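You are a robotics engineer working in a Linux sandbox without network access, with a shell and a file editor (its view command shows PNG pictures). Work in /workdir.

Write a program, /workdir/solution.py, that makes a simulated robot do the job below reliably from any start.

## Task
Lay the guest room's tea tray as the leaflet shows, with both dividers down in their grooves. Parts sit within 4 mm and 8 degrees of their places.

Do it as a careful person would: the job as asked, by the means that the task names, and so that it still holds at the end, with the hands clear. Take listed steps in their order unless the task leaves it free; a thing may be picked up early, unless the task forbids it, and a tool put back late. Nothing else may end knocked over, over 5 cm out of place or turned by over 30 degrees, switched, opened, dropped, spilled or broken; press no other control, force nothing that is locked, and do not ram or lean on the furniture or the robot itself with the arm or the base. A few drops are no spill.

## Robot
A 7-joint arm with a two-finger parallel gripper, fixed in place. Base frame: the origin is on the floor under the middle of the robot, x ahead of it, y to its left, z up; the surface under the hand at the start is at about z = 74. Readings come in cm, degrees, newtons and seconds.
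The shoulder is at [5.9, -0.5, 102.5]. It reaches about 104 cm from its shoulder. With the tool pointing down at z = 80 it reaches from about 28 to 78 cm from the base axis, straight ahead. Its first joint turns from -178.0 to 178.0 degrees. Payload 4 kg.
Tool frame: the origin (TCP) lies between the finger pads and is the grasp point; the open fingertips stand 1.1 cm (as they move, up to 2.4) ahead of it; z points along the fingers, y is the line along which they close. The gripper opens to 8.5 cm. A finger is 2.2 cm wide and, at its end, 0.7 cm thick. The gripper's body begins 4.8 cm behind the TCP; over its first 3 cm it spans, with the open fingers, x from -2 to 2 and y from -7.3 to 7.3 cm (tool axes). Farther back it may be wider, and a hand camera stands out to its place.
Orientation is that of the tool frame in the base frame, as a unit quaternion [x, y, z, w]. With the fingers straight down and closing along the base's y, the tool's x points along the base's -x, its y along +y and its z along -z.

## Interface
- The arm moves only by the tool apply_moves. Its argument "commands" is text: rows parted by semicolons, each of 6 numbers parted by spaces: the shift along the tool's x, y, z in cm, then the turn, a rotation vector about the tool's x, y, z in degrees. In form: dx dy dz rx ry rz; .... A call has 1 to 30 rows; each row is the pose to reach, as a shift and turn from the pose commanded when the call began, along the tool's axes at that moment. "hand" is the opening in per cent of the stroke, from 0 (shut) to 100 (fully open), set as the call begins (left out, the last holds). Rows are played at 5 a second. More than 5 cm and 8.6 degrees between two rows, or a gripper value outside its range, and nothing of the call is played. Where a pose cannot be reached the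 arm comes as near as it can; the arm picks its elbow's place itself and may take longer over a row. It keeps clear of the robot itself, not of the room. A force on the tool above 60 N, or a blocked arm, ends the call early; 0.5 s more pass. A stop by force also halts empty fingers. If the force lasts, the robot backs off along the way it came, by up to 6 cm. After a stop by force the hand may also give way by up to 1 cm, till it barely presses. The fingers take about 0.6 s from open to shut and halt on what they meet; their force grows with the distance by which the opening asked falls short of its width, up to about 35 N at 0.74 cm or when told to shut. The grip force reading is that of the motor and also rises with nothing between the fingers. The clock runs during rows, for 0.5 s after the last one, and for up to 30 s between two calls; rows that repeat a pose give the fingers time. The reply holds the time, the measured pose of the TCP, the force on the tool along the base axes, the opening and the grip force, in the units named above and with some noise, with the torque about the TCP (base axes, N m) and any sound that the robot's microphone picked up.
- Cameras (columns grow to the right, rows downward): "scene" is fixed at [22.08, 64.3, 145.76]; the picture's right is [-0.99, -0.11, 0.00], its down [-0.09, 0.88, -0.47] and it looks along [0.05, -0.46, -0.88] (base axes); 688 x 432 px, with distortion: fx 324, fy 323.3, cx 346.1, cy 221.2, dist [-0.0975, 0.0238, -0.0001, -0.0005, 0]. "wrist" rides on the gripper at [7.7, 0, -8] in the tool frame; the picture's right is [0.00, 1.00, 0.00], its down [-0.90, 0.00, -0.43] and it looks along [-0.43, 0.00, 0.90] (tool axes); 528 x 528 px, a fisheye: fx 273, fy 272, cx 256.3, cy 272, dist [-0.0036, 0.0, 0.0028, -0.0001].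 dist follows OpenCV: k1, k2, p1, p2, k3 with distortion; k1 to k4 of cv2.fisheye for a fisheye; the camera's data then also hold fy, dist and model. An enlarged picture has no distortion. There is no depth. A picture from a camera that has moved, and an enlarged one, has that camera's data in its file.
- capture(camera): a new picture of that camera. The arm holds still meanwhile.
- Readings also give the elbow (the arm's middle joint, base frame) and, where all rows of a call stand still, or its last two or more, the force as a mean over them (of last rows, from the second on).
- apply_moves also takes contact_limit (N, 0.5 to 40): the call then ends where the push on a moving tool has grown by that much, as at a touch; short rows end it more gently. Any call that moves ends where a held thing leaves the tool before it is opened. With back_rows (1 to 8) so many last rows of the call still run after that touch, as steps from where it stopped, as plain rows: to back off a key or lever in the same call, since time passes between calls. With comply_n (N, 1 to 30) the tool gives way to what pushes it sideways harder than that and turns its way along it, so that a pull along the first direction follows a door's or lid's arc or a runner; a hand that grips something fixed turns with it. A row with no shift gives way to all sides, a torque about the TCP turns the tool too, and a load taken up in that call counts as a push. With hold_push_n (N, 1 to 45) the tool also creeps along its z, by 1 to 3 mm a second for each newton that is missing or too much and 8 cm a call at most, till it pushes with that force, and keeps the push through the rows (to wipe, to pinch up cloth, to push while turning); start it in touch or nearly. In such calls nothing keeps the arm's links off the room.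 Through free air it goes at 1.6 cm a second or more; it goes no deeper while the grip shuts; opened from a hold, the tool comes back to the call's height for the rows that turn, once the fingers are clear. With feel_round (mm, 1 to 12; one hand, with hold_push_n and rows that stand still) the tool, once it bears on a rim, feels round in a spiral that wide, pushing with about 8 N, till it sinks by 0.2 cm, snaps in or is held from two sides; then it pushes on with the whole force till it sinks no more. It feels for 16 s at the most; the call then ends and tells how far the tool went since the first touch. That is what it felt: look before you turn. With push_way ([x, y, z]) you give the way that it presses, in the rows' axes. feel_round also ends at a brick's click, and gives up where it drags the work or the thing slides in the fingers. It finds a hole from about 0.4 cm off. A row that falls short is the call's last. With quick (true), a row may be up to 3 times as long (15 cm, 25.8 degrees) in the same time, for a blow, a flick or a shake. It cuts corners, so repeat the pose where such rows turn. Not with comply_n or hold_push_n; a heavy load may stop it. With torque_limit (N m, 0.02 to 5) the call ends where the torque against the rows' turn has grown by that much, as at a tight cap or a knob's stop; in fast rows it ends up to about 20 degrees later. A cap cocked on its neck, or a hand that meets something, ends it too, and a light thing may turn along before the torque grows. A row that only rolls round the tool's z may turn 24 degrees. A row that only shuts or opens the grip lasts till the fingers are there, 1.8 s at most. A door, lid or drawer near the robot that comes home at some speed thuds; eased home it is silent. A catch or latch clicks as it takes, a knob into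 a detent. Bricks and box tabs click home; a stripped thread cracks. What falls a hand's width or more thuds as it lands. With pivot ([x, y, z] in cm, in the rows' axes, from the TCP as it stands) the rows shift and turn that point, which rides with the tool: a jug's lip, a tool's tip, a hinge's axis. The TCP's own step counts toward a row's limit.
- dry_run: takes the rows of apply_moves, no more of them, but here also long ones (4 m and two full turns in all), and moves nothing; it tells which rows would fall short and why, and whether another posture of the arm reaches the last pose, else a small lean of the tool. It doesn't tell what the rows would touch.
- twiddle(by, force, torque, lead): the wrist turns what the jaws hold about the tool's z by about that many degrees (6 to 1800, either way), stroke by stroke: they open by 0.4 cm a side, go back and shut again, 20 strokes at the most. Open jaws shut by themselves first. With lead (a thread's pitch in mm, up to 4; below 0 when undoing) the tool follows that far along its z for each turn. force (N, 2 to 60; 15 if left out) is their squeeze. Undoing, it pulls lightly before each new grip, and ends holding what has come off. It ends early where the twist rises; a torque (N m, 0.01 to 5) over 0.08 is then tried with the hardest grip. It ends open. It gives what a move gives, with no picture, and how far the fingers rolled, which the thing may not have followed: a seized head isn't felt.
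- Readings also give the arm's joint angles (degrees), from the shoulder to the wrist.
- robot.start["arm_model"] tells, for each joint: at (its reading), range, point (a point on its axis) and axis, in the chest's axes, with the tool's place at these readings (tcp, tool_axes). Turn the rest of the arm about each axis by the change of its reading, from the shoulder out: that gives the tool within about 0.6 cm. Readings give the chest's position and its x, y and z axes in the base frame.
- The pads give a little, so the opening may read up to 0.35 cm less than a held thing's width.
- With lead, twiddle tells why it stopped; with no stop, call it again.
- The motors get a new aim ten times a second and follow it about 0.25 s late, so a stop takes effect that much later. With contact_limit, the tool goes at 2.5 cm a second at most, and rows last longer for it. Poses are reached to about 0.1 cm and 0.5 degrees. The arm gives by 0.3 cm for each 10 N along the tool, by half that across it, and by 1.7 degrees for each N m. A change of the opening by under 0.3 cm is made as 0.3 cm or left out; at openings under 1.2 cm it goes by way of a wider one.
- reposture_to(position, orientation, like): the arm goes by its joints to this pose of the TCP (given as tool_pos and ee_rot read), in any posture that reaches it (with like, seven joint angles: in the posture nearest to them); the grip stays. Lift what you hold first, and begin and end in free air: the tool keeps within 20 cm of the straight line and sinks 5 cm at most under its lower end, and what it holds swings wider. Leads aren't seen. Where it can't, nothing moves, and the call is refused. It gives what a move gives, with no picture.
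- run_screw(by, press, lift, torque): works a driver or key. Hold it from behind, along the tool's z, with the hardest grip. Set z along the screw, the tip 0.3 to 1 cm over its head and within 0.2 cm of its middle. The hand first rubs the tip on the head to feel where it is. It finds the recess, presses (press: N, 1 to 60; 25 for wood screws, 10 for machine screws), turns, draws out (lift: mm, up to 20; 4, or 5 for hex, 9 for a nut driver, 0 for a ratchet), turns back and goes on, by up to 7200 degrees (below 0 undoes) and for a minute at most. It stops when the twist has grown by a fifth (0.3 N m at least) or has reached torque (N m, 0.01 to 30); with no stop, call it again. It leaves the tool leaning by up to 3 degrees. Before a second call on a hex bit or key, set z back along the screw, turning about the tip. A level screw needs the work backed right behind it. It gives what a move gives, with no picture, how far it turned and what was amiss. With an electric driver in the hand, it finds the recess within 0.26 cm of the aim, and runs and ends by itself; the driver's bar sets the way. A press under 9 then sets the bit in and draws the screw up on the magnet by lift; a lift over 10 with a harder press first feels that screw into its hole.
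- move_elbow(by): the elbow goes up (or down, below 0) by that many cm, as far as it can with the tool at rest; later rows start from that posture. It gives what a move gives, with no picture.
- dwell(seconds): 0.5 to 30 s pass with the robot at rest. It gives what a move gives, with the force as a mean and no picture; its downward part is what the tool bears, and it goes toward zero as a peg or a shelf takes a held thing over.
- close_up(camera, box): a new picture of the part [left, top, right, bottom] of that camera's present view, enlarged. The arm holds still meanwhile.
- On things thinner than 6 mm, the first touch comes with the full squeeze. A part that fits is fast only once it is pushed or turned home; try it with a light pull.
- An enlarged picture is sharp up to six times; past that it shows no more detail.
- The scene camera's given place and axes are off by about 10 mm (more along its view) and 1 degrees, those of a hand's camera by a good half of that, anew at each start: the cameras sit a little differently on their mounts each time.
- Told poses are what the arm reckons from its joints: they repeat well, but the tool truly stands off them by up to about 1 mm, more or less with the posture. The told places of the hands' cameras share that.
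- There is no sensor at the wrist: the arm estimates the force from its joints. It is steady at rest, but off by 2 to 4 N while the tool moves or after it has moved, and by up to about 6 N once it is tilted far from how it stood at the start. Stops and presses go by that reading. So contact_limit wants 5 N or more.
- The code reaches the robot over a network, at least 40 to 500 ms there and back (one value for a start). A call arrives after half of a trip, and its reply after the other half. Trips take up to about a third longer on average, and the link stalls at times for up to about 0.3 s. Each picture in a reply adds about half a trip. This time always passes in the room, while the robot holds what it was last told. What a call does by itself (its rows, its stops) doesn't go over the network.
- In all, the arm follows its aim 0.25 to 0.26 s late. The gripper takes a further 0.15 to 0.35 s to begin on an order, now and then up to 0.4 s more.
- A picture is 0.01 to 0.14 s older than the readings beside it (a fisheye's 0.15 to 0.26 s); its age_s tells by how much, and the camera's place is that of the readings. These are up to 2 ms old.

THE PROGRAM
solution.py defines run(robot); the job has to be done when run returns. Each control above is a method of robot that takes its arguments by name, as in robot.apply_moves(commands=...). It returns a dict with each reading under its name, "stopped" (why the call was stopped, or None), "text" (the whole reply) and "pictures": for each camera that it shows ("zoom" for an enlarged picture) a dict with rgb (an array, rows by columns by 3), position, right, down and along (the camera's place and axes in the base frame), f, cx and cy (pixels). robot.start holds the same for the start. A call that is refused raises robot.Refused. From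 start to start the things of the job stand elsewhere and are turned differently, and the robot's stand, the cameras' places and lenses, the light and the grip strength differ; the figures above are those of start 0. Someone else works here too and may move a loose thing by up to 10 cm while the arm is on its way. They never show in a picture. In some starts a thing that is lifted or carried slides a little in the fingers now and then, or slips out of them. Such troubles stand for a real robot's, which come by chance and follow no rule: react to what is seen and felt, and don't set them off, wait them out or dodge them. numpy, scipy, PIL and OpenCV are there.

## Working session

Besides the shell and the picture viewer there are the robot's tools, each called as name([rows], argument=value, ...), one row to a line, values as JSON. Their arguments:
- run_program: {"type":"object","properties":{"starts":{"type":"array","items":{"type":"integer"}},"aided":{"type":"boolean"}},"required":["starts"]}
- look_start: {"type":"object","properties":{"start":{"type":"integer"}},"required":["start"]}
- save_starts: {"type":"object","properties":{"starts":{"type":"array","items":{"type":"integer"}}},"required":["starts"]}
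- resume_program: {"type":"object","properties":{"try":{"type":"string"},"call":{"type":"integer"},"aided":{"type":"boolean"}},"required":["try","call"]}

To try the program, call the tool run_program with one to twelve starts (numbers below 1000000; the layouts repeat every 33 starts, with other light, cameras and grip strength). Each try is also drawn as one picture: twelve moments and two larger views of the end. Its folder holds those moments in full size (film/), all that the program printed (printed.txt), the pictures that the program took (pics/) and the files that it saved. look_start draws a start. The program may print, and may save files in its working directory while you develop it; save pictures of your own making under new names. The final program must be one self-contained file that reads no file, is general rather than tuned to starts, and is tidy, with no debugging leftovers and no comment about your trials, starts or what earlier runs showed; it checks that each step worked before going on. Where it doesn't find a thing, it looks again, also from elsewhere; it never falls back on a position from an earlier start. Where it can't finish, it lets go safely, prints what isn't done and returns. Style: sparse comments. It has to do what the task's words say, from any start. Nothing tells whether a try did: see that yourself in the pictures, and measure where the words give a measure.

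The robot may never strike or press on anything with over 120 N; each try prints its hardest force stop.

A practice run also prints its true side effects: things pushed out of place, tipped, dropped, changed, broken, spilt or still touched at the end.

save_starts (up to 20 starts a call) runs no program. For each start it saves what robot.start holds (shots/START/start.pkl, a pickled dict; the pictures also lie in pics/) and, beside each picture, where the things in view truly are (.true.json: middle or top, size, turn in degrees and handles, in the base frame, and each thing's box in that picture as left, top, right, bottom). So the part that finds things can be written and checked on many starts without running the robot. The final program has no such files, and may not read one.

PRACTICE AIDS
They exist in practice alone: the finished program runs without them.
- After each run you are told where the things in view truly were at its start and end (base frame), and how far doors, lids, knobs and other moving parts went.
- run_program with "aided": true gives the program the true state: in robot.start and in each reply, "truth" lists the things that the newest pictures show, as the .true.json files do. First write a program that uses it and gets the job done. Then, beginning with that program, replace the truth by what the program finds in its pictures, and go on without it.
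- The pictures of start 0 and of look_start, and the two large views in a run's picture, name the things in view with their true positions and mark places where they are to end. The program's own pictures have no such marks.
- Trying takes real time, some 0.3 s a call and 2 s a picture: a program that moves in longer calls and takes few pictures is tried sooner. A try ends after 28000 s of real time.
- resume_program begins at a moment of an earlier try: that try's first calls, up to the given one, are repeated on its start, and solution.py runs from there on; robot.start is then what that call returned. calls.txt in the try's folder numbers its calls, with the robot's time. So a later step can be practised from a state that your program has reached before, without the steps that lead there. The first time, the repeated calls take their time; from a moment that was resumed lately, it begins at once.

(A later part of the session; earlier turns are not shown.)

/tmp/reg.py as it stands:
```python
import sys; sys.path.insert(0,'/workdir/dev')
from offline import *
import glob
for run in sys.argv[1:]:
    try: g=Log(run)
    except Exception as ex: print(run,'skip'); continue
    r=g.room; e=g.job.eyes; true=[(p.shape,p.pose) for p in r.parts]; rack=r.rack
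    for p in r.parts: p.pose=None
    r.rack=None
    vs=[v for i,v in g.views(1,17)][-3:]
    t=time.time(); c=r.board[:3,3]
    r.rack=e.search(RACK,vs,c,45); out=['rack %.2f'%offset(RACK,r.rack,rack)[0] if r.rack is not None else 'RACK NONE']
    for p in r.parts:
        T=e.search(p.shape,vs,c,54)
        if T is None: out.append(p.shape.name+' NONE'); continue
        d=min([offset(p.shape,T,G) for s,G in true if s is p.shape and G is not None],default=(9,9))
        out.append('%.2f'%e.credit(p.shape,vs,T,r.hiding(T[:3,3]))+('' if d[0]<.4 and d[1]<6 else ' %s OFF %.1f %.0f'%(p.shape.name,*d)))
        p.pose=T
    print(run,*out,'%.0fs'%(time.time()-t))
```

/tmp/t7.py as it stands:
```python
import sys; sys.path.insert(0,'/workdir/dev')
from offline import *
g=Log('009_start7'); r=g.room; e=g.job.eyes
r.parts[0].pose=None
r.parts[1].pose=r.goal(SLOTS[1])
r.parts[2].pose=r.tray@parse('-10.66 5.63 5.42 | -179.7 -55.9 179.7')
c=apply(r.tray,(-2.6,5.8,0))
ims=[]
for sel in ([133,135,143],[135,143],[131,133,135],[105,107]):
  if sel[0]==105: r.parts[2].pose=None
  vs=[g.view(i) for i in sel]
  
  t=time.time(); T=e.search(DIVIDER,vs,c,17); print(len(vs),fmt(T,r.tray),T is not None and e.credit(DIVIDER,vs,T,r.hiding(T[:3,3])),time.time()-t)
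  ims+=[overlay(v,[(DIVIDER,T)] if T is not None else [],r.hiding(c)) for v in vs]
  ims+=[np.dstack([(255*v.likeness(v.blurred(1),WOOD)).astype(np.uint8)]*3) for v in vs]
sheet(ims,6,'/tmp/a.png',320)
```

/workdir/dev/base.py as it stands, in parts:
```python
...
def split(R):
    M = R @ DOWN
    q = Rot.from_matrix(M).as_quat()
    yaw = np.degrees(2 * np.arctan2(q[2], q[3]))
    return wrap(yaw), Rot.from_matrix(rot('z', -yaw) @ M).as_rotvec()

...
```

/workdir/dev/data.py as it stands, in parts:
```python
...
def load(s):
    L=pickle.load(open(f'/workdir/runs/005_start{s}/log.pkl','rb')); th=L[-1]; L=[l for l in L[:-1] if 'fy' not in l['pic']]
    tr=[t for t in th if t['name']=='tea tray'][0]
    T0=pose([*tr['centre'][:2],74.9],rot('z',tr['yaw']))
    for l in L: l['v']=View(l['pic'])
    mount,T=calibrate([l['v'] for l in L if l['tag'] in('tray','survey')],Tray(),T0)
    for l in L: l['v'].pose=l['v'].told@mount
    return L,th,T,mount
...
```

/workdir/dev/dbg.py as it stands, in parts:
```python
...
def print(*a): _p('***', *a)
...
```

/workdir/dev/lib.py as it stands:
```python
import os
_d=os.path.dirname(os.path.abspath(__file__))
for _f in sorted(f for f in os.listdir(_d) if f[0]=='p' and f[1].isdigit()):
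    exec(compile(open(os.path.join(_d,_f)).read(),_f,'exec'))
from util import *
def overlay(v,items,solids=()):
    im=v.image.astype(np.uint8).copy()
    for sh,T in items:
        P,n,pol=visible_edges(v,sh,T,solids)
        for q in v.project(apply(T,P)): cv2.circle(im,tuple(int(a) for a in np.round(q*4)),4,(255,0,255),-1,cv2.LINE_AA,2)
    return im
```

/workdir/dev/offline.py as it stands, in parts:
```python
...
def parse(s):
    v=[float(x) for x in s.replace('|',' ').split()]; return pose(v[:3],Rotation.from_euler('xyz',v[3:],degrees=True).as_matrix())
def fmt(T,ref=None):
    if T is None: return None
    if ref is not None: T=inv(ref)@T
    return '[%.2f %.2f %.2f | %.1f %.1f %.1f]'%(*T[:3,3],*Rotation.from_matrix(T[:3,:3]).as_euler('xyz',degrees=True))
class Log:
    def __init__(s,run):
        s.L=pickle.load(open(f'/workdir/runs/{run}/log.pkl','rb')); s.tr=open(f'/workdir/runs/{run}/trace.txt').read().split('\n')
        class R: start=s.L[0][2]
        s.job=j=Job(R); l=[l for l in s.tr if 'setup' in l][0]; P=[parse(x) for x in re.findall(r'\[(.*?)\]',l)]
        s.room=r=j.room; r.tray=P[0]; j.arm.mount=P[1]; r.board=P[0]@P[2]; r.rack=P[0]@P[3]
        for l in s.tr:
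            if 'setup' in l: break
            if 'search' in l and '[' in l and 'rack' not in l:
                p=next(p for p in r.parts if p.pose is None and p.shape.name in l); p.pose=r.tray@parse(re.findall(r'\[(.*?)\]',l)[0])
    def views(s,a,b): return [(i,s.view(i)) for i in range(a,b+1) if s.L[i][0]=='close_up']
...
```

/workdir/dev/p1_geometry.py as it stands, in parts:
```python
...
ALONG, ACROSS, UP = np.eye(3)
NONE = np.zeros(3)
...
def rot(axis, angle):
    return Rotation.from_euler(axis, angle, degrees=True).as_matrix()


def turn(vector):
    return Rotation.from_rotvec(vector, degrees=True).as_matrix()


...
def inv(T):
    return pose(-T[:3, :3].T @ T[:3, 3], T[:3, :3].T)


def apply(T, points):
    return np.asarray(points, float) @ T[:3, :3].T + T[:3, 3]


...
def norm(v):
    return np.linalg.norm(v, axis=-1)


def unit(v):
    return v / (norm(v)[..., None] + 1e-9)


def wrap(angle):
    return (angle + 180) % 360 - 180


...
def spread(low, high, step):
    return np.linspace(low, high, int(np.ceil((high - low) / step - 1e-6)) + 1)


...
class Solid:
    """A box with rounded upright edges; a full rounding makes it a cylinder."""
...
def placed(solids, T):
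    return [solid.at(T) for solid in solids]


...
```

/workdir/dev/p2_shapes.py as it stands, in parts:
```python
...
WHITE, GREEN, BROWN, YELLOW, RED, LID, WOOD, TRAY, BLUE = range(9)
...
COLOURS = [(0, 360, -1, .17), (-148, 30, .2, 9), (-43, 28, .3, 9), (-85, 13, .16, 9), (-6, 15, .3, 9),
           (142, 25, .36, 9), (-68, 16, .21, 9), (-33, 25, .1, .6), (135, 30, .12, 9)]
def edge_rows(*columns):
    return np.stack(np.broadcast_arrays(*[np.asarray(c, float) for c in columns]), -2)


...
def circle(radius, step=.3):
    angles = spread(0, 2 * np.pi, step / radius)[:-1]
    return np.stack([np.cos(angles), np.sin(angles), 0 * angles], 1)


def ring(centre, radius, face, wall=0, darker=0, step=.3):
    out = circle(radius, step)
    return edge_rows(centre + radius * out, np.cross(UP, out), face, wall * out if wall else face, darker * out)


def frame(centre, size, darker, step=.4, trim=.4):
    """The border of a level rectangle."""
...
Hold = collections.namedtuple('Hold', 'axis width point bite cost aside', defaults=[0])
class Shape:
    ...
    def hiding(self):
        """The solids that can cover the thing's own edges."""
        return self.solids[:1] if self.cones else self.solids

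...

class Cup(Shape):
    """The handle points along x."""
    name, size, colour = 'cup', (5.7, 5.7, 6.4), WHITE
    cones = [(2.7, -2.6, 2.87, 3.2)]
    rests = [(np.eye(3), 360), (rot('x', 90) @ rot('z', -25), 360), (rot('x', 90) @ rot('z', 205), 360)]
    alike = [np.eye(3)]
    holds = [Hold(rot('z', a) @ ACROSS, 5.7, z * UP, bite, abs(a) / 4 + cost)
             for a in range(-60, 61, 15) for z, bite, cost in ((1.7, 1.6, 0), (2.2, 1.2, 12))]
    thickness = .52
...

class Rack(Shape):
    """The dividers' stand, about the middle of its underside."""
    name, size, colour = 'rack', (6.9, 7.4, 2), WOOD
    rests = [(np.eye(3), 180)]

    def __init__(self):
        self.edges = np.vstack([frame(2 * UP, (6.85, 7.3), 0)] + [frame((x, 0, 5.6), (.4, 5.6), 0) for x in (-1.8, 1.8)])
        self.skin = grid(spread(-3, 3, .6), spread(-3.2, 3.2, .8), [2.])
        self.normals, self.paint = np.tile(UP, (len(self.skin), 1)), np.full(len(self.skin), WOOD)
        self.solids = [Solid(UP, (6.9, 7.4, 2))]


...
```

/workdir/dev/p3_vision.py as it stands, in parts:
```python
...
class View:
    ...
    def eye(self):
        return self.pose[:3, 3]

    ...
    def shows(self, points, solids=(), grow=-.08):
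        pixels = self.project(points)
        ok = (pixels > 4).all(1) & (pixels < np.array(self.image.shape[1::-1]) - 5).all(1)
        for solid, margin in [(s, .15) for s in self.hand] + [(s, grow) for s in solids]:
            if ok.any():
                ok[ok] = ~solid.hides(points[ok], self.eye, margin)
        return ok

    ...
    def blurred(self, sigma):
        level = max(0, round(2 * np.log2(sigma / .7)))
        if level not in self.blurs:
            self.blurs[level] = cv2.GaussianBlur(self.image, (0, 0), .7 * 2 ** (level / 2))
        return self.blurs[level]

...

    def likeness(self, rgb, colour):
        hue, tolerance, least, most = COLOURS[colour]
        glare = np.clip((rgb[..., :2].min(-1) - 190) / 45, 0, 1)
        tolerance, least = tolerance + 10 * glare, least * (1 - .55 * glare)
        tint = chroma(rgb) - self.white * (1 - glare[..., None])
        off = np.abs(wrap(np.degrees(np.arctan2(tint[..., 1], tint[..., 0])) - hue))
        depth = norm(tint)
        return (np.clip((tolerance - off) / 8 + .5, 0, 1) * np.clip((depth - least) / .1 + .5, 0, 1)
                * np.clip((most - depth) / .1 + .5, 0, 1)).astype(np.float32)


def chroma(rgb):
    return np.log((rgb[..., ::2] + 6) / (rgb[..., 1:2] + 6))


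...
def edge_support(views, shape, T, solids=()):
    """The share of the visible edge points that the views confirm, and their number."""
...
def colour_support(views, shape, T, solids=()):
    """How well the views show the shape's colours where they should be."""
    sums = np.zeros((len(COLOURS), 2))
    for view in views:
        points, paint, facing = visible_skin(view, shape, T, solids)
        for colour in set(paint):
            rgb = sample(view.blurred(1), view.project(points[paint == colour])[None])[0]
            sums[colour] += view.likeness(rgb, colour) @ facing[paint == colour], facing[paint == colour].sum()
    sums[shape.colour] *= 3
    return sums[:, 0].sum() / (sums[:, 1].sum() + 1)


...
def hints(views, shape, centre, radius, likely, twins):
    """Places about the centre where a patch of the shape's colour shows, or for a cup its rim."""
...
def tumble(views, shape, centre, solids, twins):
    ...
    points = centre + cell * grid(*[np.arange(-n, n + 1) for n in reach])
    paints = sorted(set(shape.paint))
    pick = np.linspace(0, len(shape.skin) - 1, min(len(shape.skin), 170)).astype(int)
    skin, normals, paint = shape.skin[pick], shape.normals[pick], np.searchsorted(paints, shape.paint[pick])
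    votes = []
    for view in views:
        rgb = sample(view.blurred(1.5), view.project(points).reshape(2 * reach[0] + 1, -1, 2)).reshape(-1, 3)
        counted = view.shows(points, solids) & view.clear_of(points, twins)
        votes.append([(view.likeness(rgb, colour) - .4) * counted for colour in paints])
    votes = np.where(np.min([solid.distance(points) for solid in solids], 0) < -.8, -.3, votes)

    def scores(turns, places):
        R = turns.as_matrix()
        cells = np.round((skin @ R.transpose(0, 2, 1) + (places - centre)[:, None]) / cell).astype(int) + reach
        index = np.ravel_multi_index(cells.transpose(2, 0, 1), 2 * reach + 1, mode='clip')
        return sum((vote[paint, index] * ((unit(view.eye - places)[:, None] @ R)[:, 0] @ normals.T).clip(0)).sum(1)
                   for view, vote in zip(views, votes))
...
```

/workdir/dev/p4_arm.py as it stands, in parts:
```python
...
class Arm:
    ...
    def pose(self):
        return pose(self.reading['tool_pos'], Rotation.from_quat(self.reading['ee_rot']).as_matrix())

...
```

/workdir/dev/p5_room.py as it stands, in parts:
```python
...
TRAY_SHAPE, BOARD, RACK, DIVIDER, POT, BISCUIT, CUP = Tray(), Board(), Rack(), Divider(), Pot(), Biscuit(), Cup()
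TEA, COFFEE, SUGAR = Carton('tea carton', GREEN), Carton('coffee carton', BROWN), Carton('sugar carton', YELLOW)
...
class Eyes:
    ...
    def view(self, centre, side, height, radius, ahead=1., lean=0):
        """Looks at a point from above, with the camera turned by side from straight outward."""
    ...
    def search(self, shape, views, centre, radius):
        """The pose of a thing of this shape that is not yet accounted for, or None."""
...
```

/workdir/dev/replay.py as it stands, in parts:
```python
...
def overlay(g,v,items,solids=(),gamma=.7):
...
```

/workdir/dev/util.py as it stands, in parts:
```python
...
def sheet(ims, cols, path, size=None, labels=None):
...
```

View /tmp/a.png

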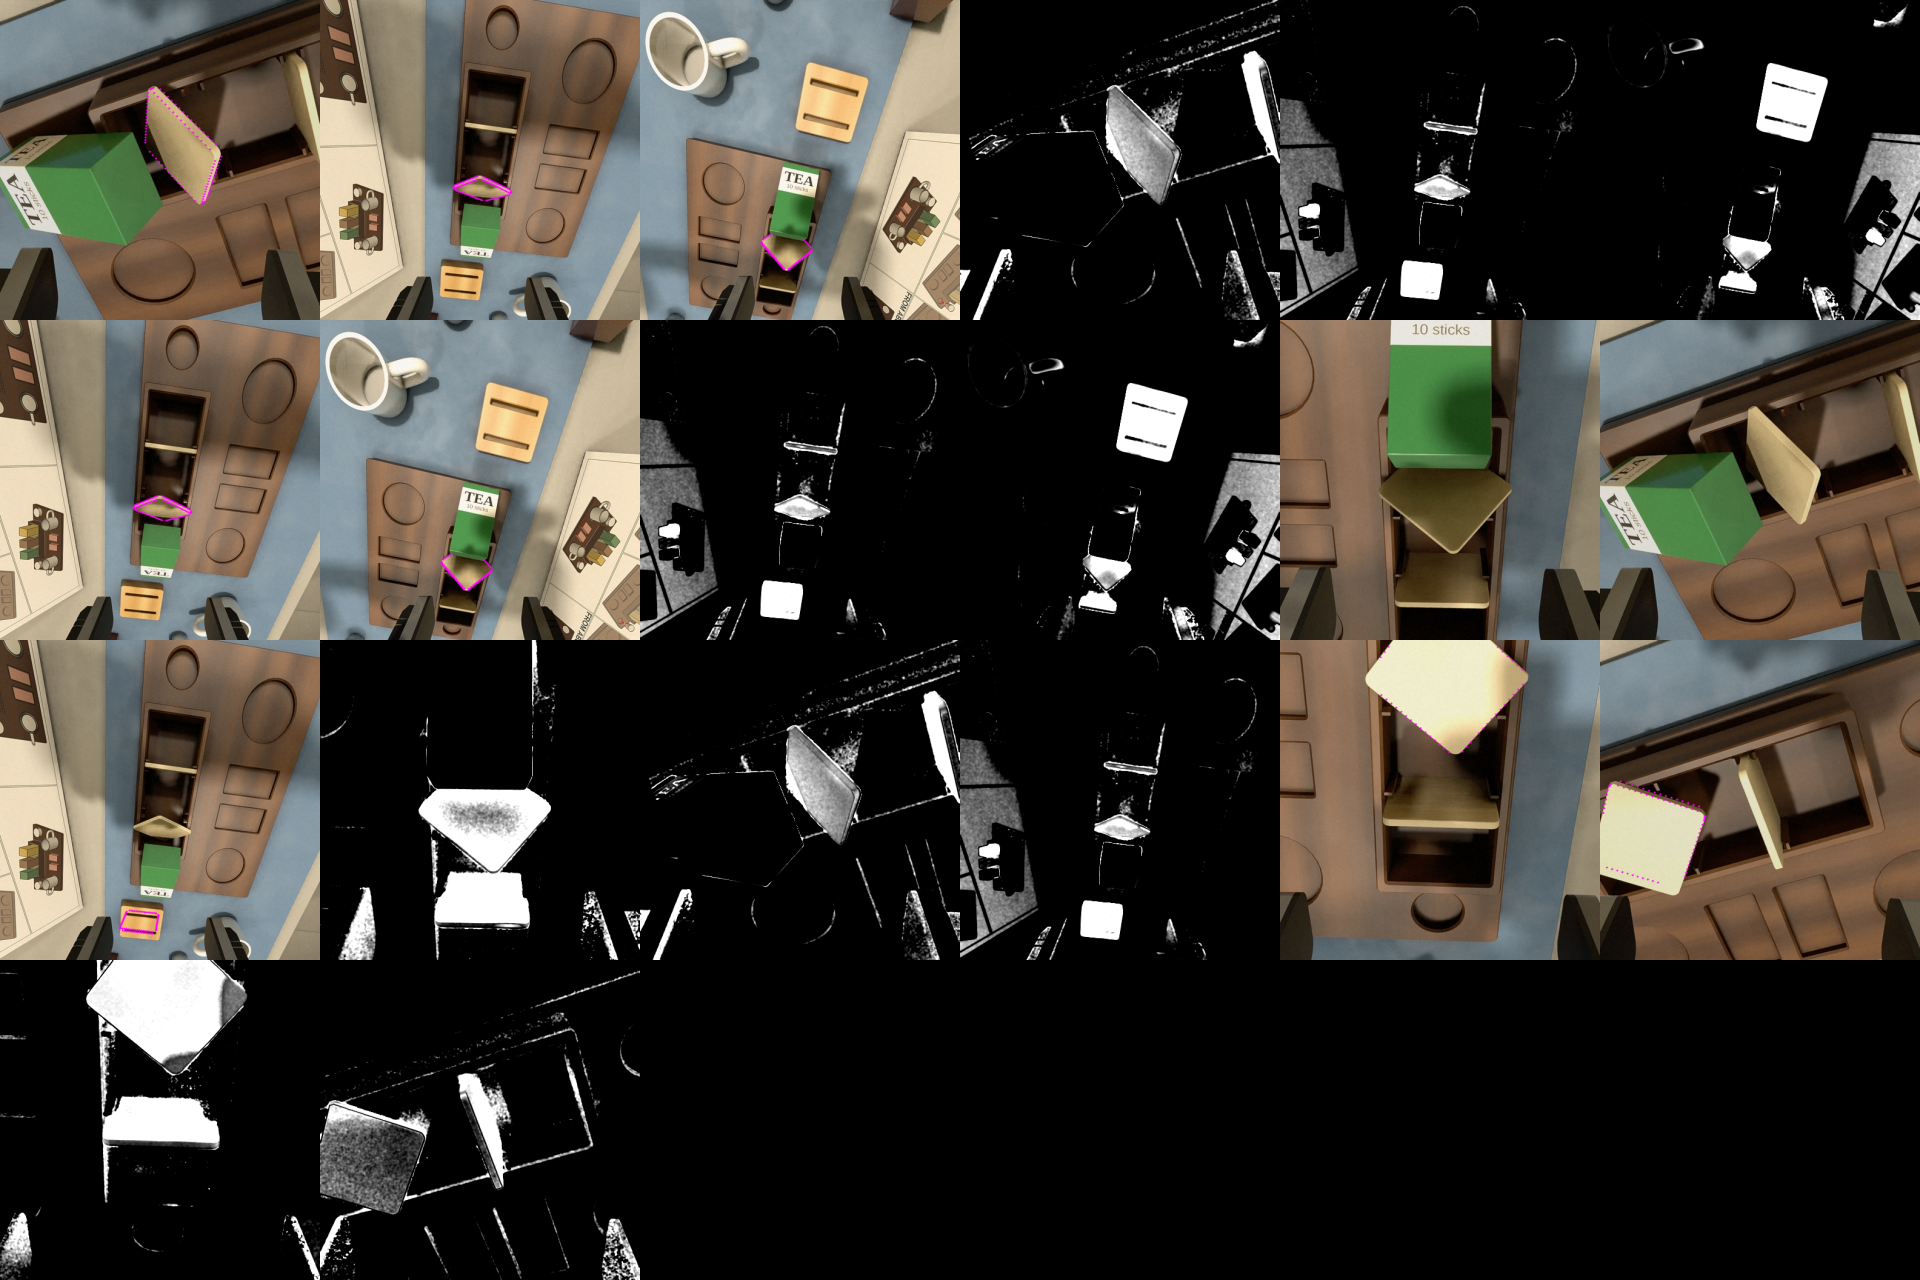

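```bash
cd /workdir; for r in 009_start3 009_start5 009_start6 008_start13 008_start4 009_start9; do echo $r; grep -B30 setup runs/$r/trace.txt | grep -E 'None|sugar|setup|cup' | cut -c1-110; done
cat > /tmp/t9.py <<'E'
import sys; sys.path.insert(0,'/workdir/dev')
from offline import *
ims=[]
for run in ('009_start3','009_start5','008_start4'):
  g=Log(run); r=g.room; e=g.job.eyes
  T=r.parts[4].pose; 
  vs=[v for i,v in g.views(1,17)][-3:]
  for p in r.parts[4:]: p.pose=None
  print(fmt(T,r.tray),[np.round(apply(inv(r.tray),h),0).tolist() for h in hints(vs,SUGAR,r.board[:3,3],54,e.likely,[])])
  for v in vs:
    if v.shows(T[None,:3,3])[0]:
        ims+=[v.image.astype(np.uint8),np.dstack([(255*v.likeness(v.blurred(1),YELLOW)).astype(np.uint8)]*3)]
sheet(ims,4,'/tmp/a.png',450)
E
python3 /tmp/t9.py
```

```text
009_start3
 17    27  search sugar carton [25.32 -4.32 4.41 | -0.0 -0.0 106.0] 0.89 0.66 0.4s
 17    27  search cup [35.02 5.07 3.21 | -0.0 0.0 157.9] 0.92 1.00 0.6s
 17    27  search cup [-24.38 -15.65 3.21 | 0.0 -0.0 -0.7] 0.91 0.88 0.7s
 17    27 setup [40.99 38.20 74.88 | -0.0 0.0 -45.0] mount [0.26 0.03 -0.27 | -0.2 0.8 0.5] board [0.02 -2.54 
009_start5
 17    26  search sugar carton [23.33 -5.61 4.41 | 0.0 0.0 90.2] 0.78 0.52 5.0s
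 17    26  search cup [24.83 6.45 3.21 | -0.0 0.0 33.7] 0.87 1.00 0.7s
 17    26  search cup [-12.23 -19.84 3.21 | -0.0 0.0 32.7] 0.89 1.00 0.7s
 17    26 setup [51.64 27.65 74.88 | 0.0 -0.0 -44.9] mount [-0.55 0.07 0.02 | -0.1 0.2 -0.1] board [0.02 -2.51
009_start6
 19    36  search sugar carton [21.50 -6.58 4.41 | 0.0 0.0 163.2] 0.86 0.57 0.5s
 19    36  search cup [31.40 8.61 3.21 | 0.0 -0.0 -160.8] 0.92 1.00 0.5s
 19    36  search cup [-31.78 -16.06 3.21 | -0.0 0.0 20.0] 0.90 1.00 0.5s
 19    36 setup [48.07 31.10 74.88 | 0.0 -0.0 -45.0] mount [0.18 0.86 -2.25 | -0.3 0.3 0.5] board [0.02 -2.51 
008_start13
 17    29  search sugar carton [21.55 -3.94 4.40 | -0.0 -0.0 -173.4] 0.85 0.53 0.5s
 17    29  search cup [-26.44 -14.44 3.18 | 0.6 0.5 77.0] 0.83 1.00 0.7s
 17    29  search cup [27.46 9.01 3.32 | 0.5 -0.8 -41.7] 0.89 0.98 0.6s
 17    29 setup [51.70 34.48 74.90 | -0.0 -0.0 -45.3] mount [-0.20 0.62 1.10 | 0.4 -0.6 -0.1] board [0.13 -2.5
008_start4
 17    35  search sugar carton [21.45 -4.01 4.39 | -0.0 0.0 -175.0] 0.86 0.71 0.4s
 17    35  search cup [29.41 8.40 3.23 | 0.3 -0.8 85.0] 0.87 1.00 0.5s
 17    35  search cup [10.48 -19.39 2.80 | -0.0 0.0 147.3] 0.79 1.00 0.6s
 17    35 setup [44.57 27.64 74.90 | -0.0 0.0 -44.9] mount [0.43 0.07 -1.27 | -0.0 0.1 -0.3] board [-0.09 -2.5
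009_start9
 17    26  search sugar carton [27.23 -16.22 4.40 | 0.0 -0.0 -146.3] 0.93 0.79 0.4s
 17    26  search cup [22.03 3.13 3.20 | 0.0 0.0 78.6] 0.87 1.00 0.7s
 17    26  search cup [-20.02 -16.82 3.20 | -0.0 -0.0 -108.9] 0.89 1.00 0.6s
 17    26 setup [55.25 38.25 74.91 | 0.0 -0.0 -45.0] mount [0.36 -0.61 -1.03 | -0.5 0.0 0.6] board [0.01 -2.48
[25.32 -4.32 4.41 | 0.0 0.0 106.0] [[8.0, 15.0, 5.0], [4.0, 15.0, 5.0], [1.0, 15.0, 5.0], [-3.0, 15.0, 5.0], [12.0, 16.0, 5.0], [-6.0, 14.0, 5.0]]
[23.33 -5.61 4.41 | 0.0 0.0 90.2] [[-41.0, -10.0, 5.0], [-41.0, -6.0, 5.0], [-40.0, -13.0, 5.0], [-40.0, -2.0, 5.0], [-40.0, -17.0, 5.0], [8.0, 15.0, 5.0]]
[21.45 -4.01 4.39 | 0.0 0.0 -175.0] [[-25.0, 19.0, 4.0], [9.0, 14.0, 4.0], [-23.0, 22.0, 4.0], [6.0, 14.0, 4.0], [13.0, 15.0, 4.0], [-4.0, -19.0, 4.0]]
```

View /tmp/a.png

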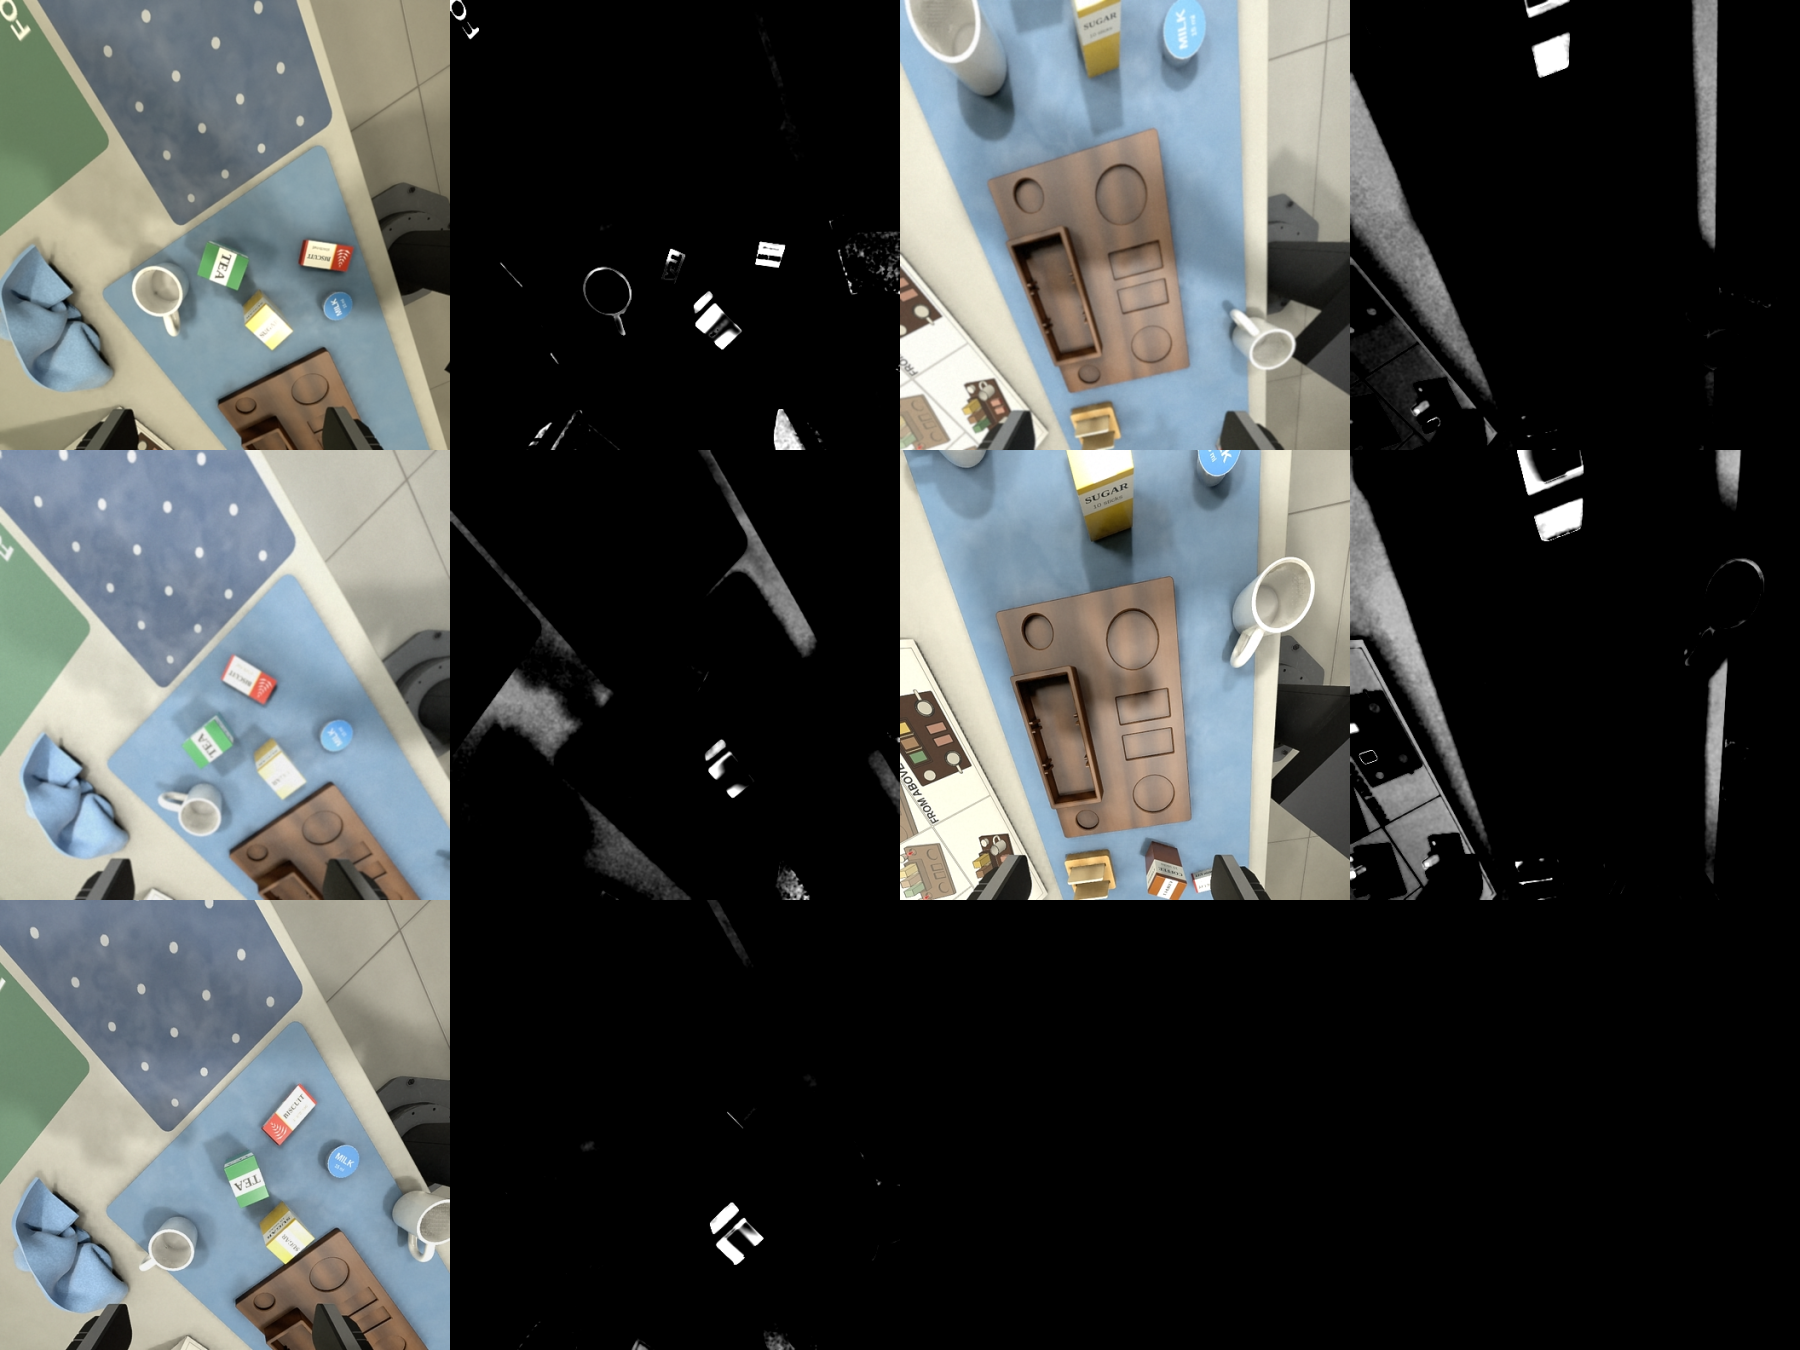

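```bash
cd /workdir; cat > /tmp/ed.py <<'E'
def sub(f,a,b,n=1):
    f='/workdir/dev/'+[x for x in __import__('os').listdir('/workdir/dev') if x.startswith(f) and x.endswith('.py')][0]
    s=open(f).read(); assert s.count(a)==n,(f,a,s.count(a)); open(f,'w').write(s.replace(a,b))
E
python3 - <<'E'
import sys; sys.path.insert(0,'/tmp')
from ed import sub
sub('p3',"""    def likeness(self, rgb, colour):
        hue, tolerance, least, most = COLOURS[colour]
        glare = np.clip((rgb[..., :2].min(-1) - 190) / 45, 0, 1)
        tolerance, least = tolerance + 10 * glare, least * (1 - .55 * glare)
        tint = chroma(rgb) - self.white * (1 - glare[..., None])
        off = np.abs(wrap(np.degrees(np.arctan2(tint[..., 1], tint[..., 0])) - hue))
        depth = norm(tint)
        return (np.clip((tolerance - off) / 8 + .5, 0, 1) * np.clip((depth - least) / .1 + .5, 0, 1)
                * np.clip((most - depth) / .1 + .5, 0, 1)).astype(np.float32)
""","""    def likeness(self, rgb, colour, washed_out=0.):
        \"\"\"From 0 to 1. Glare shifts light colours or washes them out; then they count as much as given.\"\"\"
        hue, tolerance, least, most = COLOURS[colour]
        glare = np.clip((rgb[..., :2].min(-1) - 195) / 35, 0, 1) * (colour in (YELLOW, WOOD))
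        tint = chroma(rgb) - self.white
        off = np.abs(wrap(np.degrees(np.arctan2(tint[..., 1], tint[..., 0])) - hue)) - 20 * glare
        depth = norm(tint)
        alike = np.prod(np.clip([(tolerance - off) / 8, (depth - least) / .1, (most - depth) / .1], -.5, .5) + .5, 0)
        return np.maximum(alike, washed_out * glare).astype(np.float32)
""")
sub('p3',"view.likeness(rgb, colour) @ facing","view.likeness(rgb, colour, .6) @ facing")
sub('p3',"(view.likeness(rgb, colour) - .4) * counted","(view.likeness(rgb, colour, .6) - .4) * counted")
s=open('/tmp/reg.py').read().replace("g.views(1,17)][-3:]","g.views(1,int([l for l in g.tr if 'search' in l][0].split()[0]))][-3:]")
open('/tmp/reg.py','w').write(s)
E
python3 /tmp/t7.py | cut -c1-250
(python3 /tmp/reg.py $(ls runs | grep 008) > /tmp/r1.txt &  python3 /tmp/reg.py $(ls runs | grep 009) > /tmp/r2.txt; wait); cat /tmp/r1.txt /tmp/r2.txt
```

```text
3 [-4.27 5.89 5.75 | -138.4 34.7 2.4] 1.2165608923841118 8.08462929725647
2 [-4.26 5.90 5.74 | -41.5 -34.9 -177.7] 1.2587813659624132 4.5397045612335205
3 [-4.27 5.92 5.74 | 41.3 34.4 2.2] 1.1993407082089897 5.793045997619629
2 [-3.83 5.83 5.17 | 176.6 -89.2 -35.4] 1.1817766598155437 4.34932541847229
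008_start0 rack 0.01 1.26 1.25 1.25 1.26 1.29 1.19 1.22 1.27 1.26 1.22 1.24 13s
008_start1 rack 0.03 1.24 1.20 1.22 1.20 1.28 1.14 1.06 1.14 1.28 1.06 1.19 12s
008_start10 rack 0.22 1.21 divider OFF 0.8 2 1.14 1.25 1.19 coffee carton OFF 0.4 1 1.16 1.11 0.98 milk pot OFF 1.6 16 1.19 biscuit carton OFF 0.5 2 1.25 1.26 cup OFF 0.5 0 1.17 49s
008_start12 rack 0.04 1.27 1.23 1.22 1.22 1.25 1.21 1.19 1.19 1.28 1.22 1.22 cup OFF 0.4 1 10s
008_start13 rack 0.31 1.24 1.22 1.27 1.21 1.22 1.26 1.15 1.17 1.25 1.15 1.19 11s
008_start2 rack 0.03 1.26 1.23 1.22 1.26 1.28 1.26 1.15 1.27 1.27 1.22 1.24 11s
008_start3 rack 0.04 1.22 1.20 1.27 1.25 1.21 1.20 1.17 1.17 1.14 1.25 1.20 16s
008_start4 rack 0.02 1.21 1.21 1.25 1.23 1.27 1.07 1.10 1.26 1.19 1.20 1.22 cup OFF 0.4 0 9s
008_start6 rack 0.05 1.22 1.17 1.26 1.20 1.10 1.12 1.09 milk pot OFF 0.2 7 1.21 1.22 1.23 1.25 15s
009_start0 rack 0.01 1.26 1.23 1.24 1.25 1.26 1.19 milk pot OFF 1.0 7 1.17 1.27 1.26 1.22 1.26 12s
009_start1 rack 0.01 1.27 1.27 1.22 1.25 1.28 1.22 1.20 1.27 1.27 1.27 1.22 10s
009_start10 rack 0.02 1.25 1.24 1.26 1.28 1.29 1.23 1.21 1.16 1.26 1.26 1.26 10s
009_start12 skip
009_start2 rack 0.05 1.26 1.22 1.26 1.25 1.28 1.20 1.26 milk pot OFF 1.0 6 1.26 1.28 1.28 1.24 9s
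009_start3 rack 0.04 1.26 1.21 1.27 1.25 1.23 1.21 1.19 1.24 1.28 1.27 1.26 10s
009_start4 skip
009_start5 rack 0.05 1.23 1.22 1.23 1.25 1.14 1.22 milk pot OFF 0.5 3 1.13 1.20 1.27 1.21 1.23 22s
009_start6 rack 0.02 1.23 1.22 1.26 1.23 1.20 1.20 1.18 1.19 1.22 1.26 1.24 10s
009_start7 rack 0.04 1.25 1.24 1.23 1.21 1.26 1.25 1.17 1.26 1.18 1.23 1.26 12s
009_start8 skip
009_start9 rack 0.03 1.24 1.24 1.26 1.16 1.28 1.24 1.18 1.22 1.26 1.21 1.24 cup OFF 0.0 105 11s
```

```bash
cd /workdir; grep -E 'cup' runs/009_start9/trace.txt | head -20 | cut -c1-130; cat > /tmp/t9.py <<'E'
import sys; sys.path.insert(0,'/workdir/dev')
from offline import *
import json,glob
g=Log('009_start9'); r=g.room; e=g.job.eyes
vs=[v for i,v in g.views(1,17)][-3:]
old=r.parts[10].pose; r.parts[10].pose=None
T=e.search(CUP,vs,r.board[:3,3],54); print(fmt(old),fmt(T))
for f in glob.glob('/workdir/shots/9/pics/*scene.true.json'):
    d=json.load(open(f)); 
    for t in (d if isinstance(d,list) else d.get('things',d)):
        if 'cup' in str(t)[:60]: print(t)
ims=[]
for v in vs:
    if v.shows(T[None,:3,3])[0]: ims+=[overlay(v,[(CUP,old)]),overlay(v,[(CUP,T)])]
sheet(ims,2,'/tmp/a.png',640)
E
python3 /tmp/t9.py
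```

```text
 17    26  search cup [22.03 3.13 3.20 | 0.0 0.0 78.6] 0.87 1.00 0.7s
 17    26  search cup [-20.02 -16.82 3.20 | -0.0 -0.0 -108.9] 0.89 1.00 0.6s
[29.20 40.51 78.11 | 0.0 0.0 -153.9] [29.19 40.49 78.11 | 0.0 -0.0 101.3]
{'name': 'small cup', 'centre': [27.5, 39.6, 78.1], 'size': [9.5, 5.7, 6.4], 'yaw': -154.0, 'tilt': 0, 'foot_top_z': [74.9, 81.3], 'handles': [[23.8, 37.8, 78.5]], 'box': [433, 335, 483, 381]}
{'name': 'small cup', 'centre': [74.5, 25.9, 78.1], 'size': [9.5, 5.7, 6.4], 'yaw': 34.0, 'tilt': 0, 'foot_top_z': [74.9, 81.3], 'handles': [[77.8, 28.1, 78.5]], 'box': [392, 158, 426, 189]}
```

View /tmp/a.png

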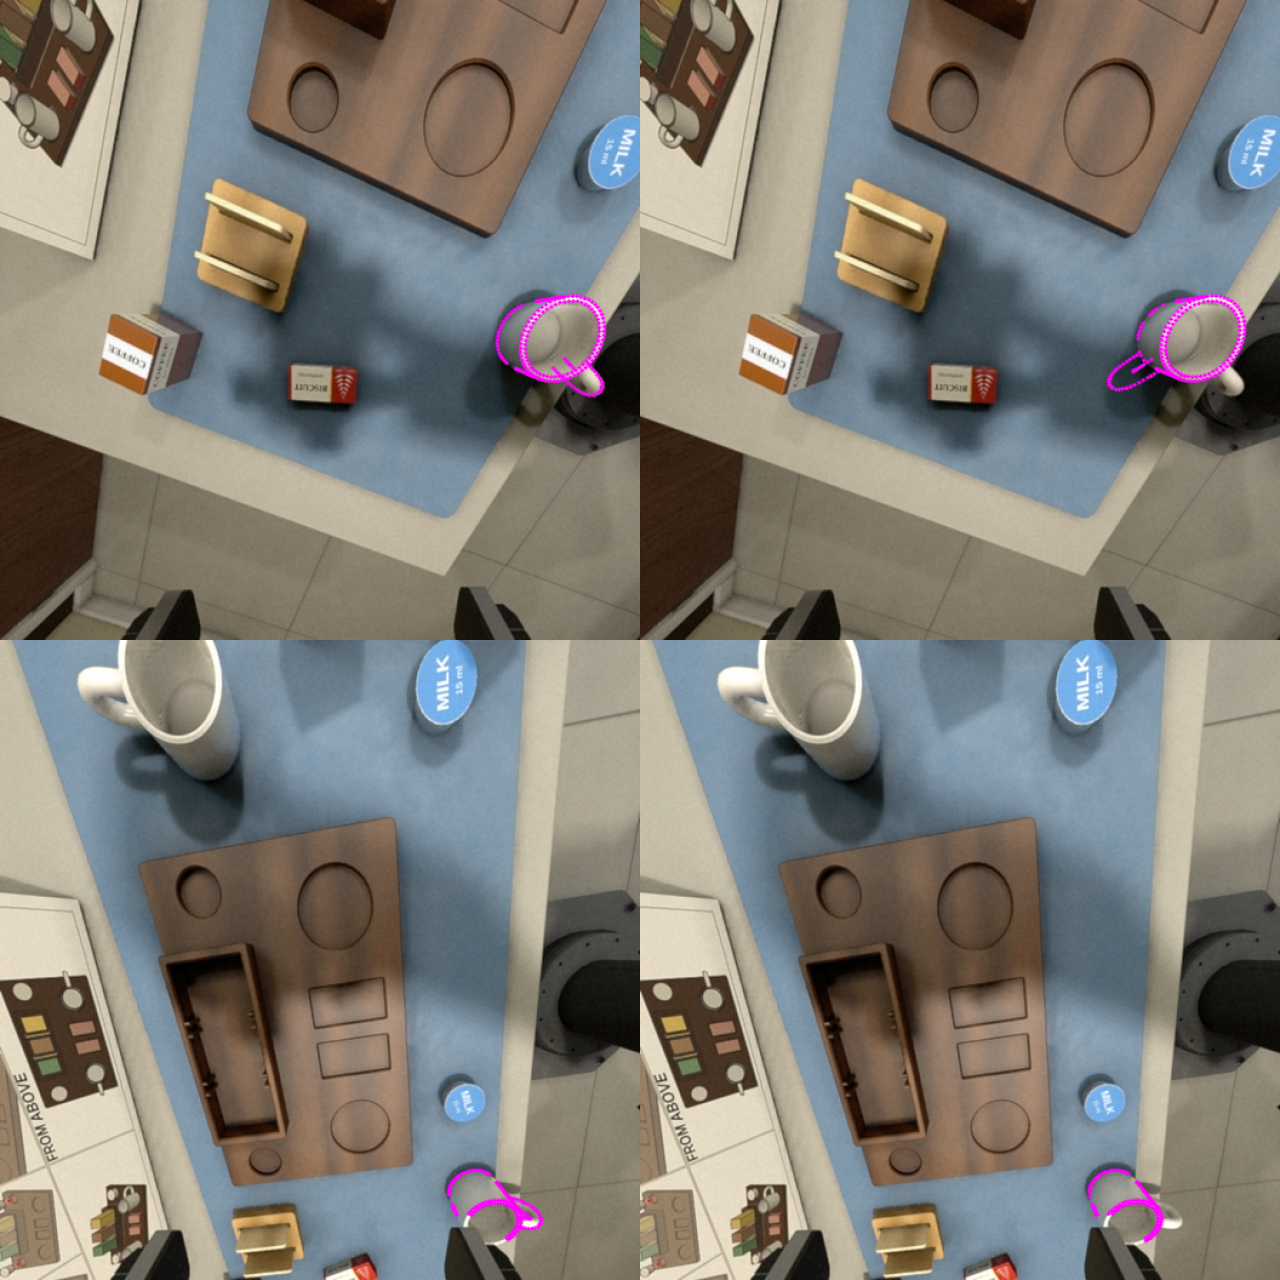

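```bash
cd /workdir; python3 - <<'E'
import sys; sys.path.insert(0,'/tmp')
from ed import sub
s=open('dev/p2_shapes.py').read()
a=s.index('class Cup(Shape):'); b=s.index('class Rack(Shape):')
new='''class Handle(Shape):
    """A cup's handle, in the cup's frame."""
    name, colour, thickness = 'handle', WHITE, .52

    def __init__(self, body):
        bend = np.radians(spread(-90, 90, 10))
        self.core = np.array([(x, 0, -1.56) for x in (3.2, 3.5, 3.8)]
                             + [(4.08 + 1.85 * np.cos(a), 0, .29 + 1.85 * np.sin(a)) for a in bend]
                             + [(x, 0, 2.14) for x in (3.8, 3.5, 3.2)])
        self.skin, self.solids = self.core, [body]
        self.normals, self.paint = np.tile(UP, (len(self.skin), 1)), np.full(len(self.skin), WHITE)

    def outline(self, eye):
        sight = unit(eye - self.core[12])
        out = unit(np.cross(unit(np.gradient(self.core, axis=0)), sight))
        ahead = unit(ALONG - sight[0] * sight)
        fan = np.array([turn(sight * a) @ ahead for a in (-60, -30, 0, 30, 60)])
        middles = np.vstack([self.core, self.core, np.tile(self.core[(self.core @ ahead).argmax()], (5, 1))])
        out = np.vstack([out, -out, fan])
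        points = middles + self.thickness * out
        free = norm(np.cross(points[:, None] - self.core, sight)).min(1) > self.thickness - .06
        return edge_rows(points, np.cross(out, sight), NONE, NONE, NONE)[free]


class Cup(Shape):
    """The handle points along x."""
    name, size, colour = 'cup', (5.7, 5.7, 6.4), WHITE
    cones = [(2.7, -2.6, 2.87, 3.2)]
    rests = [(np.eye(3), 360), (rot('x', 90) @ rot('z', -25), 360), (rot('x', 90) @ rot('z', 205), 360)]
    alike = [np.eye(3)]
    holds = [Hold(rot('z', a) @ ACROSS, 5.7, z * UP, bite, abs(a) / 4 + cost)
             for a in range(-60, 61, 15) for z, bite, cost in ((1.7, 1.6, 0), (2.2, 1.2, 12))]

    def __init__(self):
        self.edges = np.vstack([ring(3.2 * UP, 2.87, UP, 0, 1), ring(3.2 * UP, 2.55, UP, 0, -1),
                                ring(-2.95 * UP, 2.64, -UP, 1.8)])
        self.solids = [Solid(.2 * UP, (5.6, 5.6, 6), 2.8), Solid(-2.9 * UP, (5.2, 5.2, .6), 2.6),
                       Solid((4.2, 0, .29), (4.5, 4.7, 1.05), 2.2, rot('x', 90))]
        self.handle, out = Handle(self.solids[0]), circle(2.7, .6)
        self.skin = np.vstack([2.7 * out + 3.2 * UP, 2 * out + 3.2 * UP, out[::2] + 3.2 * UP, self.handle.skin])
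        self.normals, self.paint = np.tile(UP, (len(self.skin), 1)), np.full(len(self.skin), WHITE)

    def outline(self, eye):
        return np.vstack([super().outline(eye), self.handle.outline(eye)])


'''
open('dev/p2_shapes.py','w').write(s[:a]+new+s[b:])
E
cat > /tmp/t10.py <<'E'
import sys; sys.path.insert(0,'/workdir/dev')
from offline import *
import matplotlib; matplotlib.use('Agg'); import matplotlib.pyplot as plt
fig,ax=plt.subplots(6,6,figsize=(19,13)); ax=iter(ax.ravel())
A=np.arange(-180,180,6)
for run in ['009_start%d'%k for k in (0,1,2,3,5,6,7,9,10)]+['008_start%d'%k for k in (12,13,4)]:
  g=Log(run); r=g.room
  vs=[v for i,v in g.views(1,int([l for l in g.tr if 'search' in l][0].split()[0]))][-3:]
  jobs=[(vs,p.pose,p,'ov') for p in r.parts[9:]]
  for l in g.tr:
    if 'refit cup [' in l: jobs.append(([g.view(int(l.split()[0]))],r.tray@parse(re.findall(r'\[(.*?)\]',l)[0]),None,'hover')); break
  for vs,T,p,name in jobs:
    h=r.hiding(T[:3,3],p) if p else []
    E=np.array([(*edge_support(vs,CUP.handle,T@pose(R=rot('z',a)),h),colour_support(vs,CUP.handle,T@pose(R=rot('z',a)),h+placed(CUP.solids[:1],T))) for a in A])
    x=next(ax); x.plot(A,E[:,0],'r',A,E[:,2],'b',A,E[:,1]/100,'k:'); x.set_title(run+name); x.set_ylim(0,1.05)
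plt.tight_layout(); plt.savefig('/tmp/a.png')
E
python3 /tmp/t10.py
```

```text
Traceback (most recent call last):
  File "/tmp/t10.py", line 3, in <module>
    import matplotlib; matplotlib.use('Agg'); import matplotlib.pyplot as plt
    ^^^^^^^^^^^^^^^^^
ModuleNotFoundError: No module named 'matplotlib'
```

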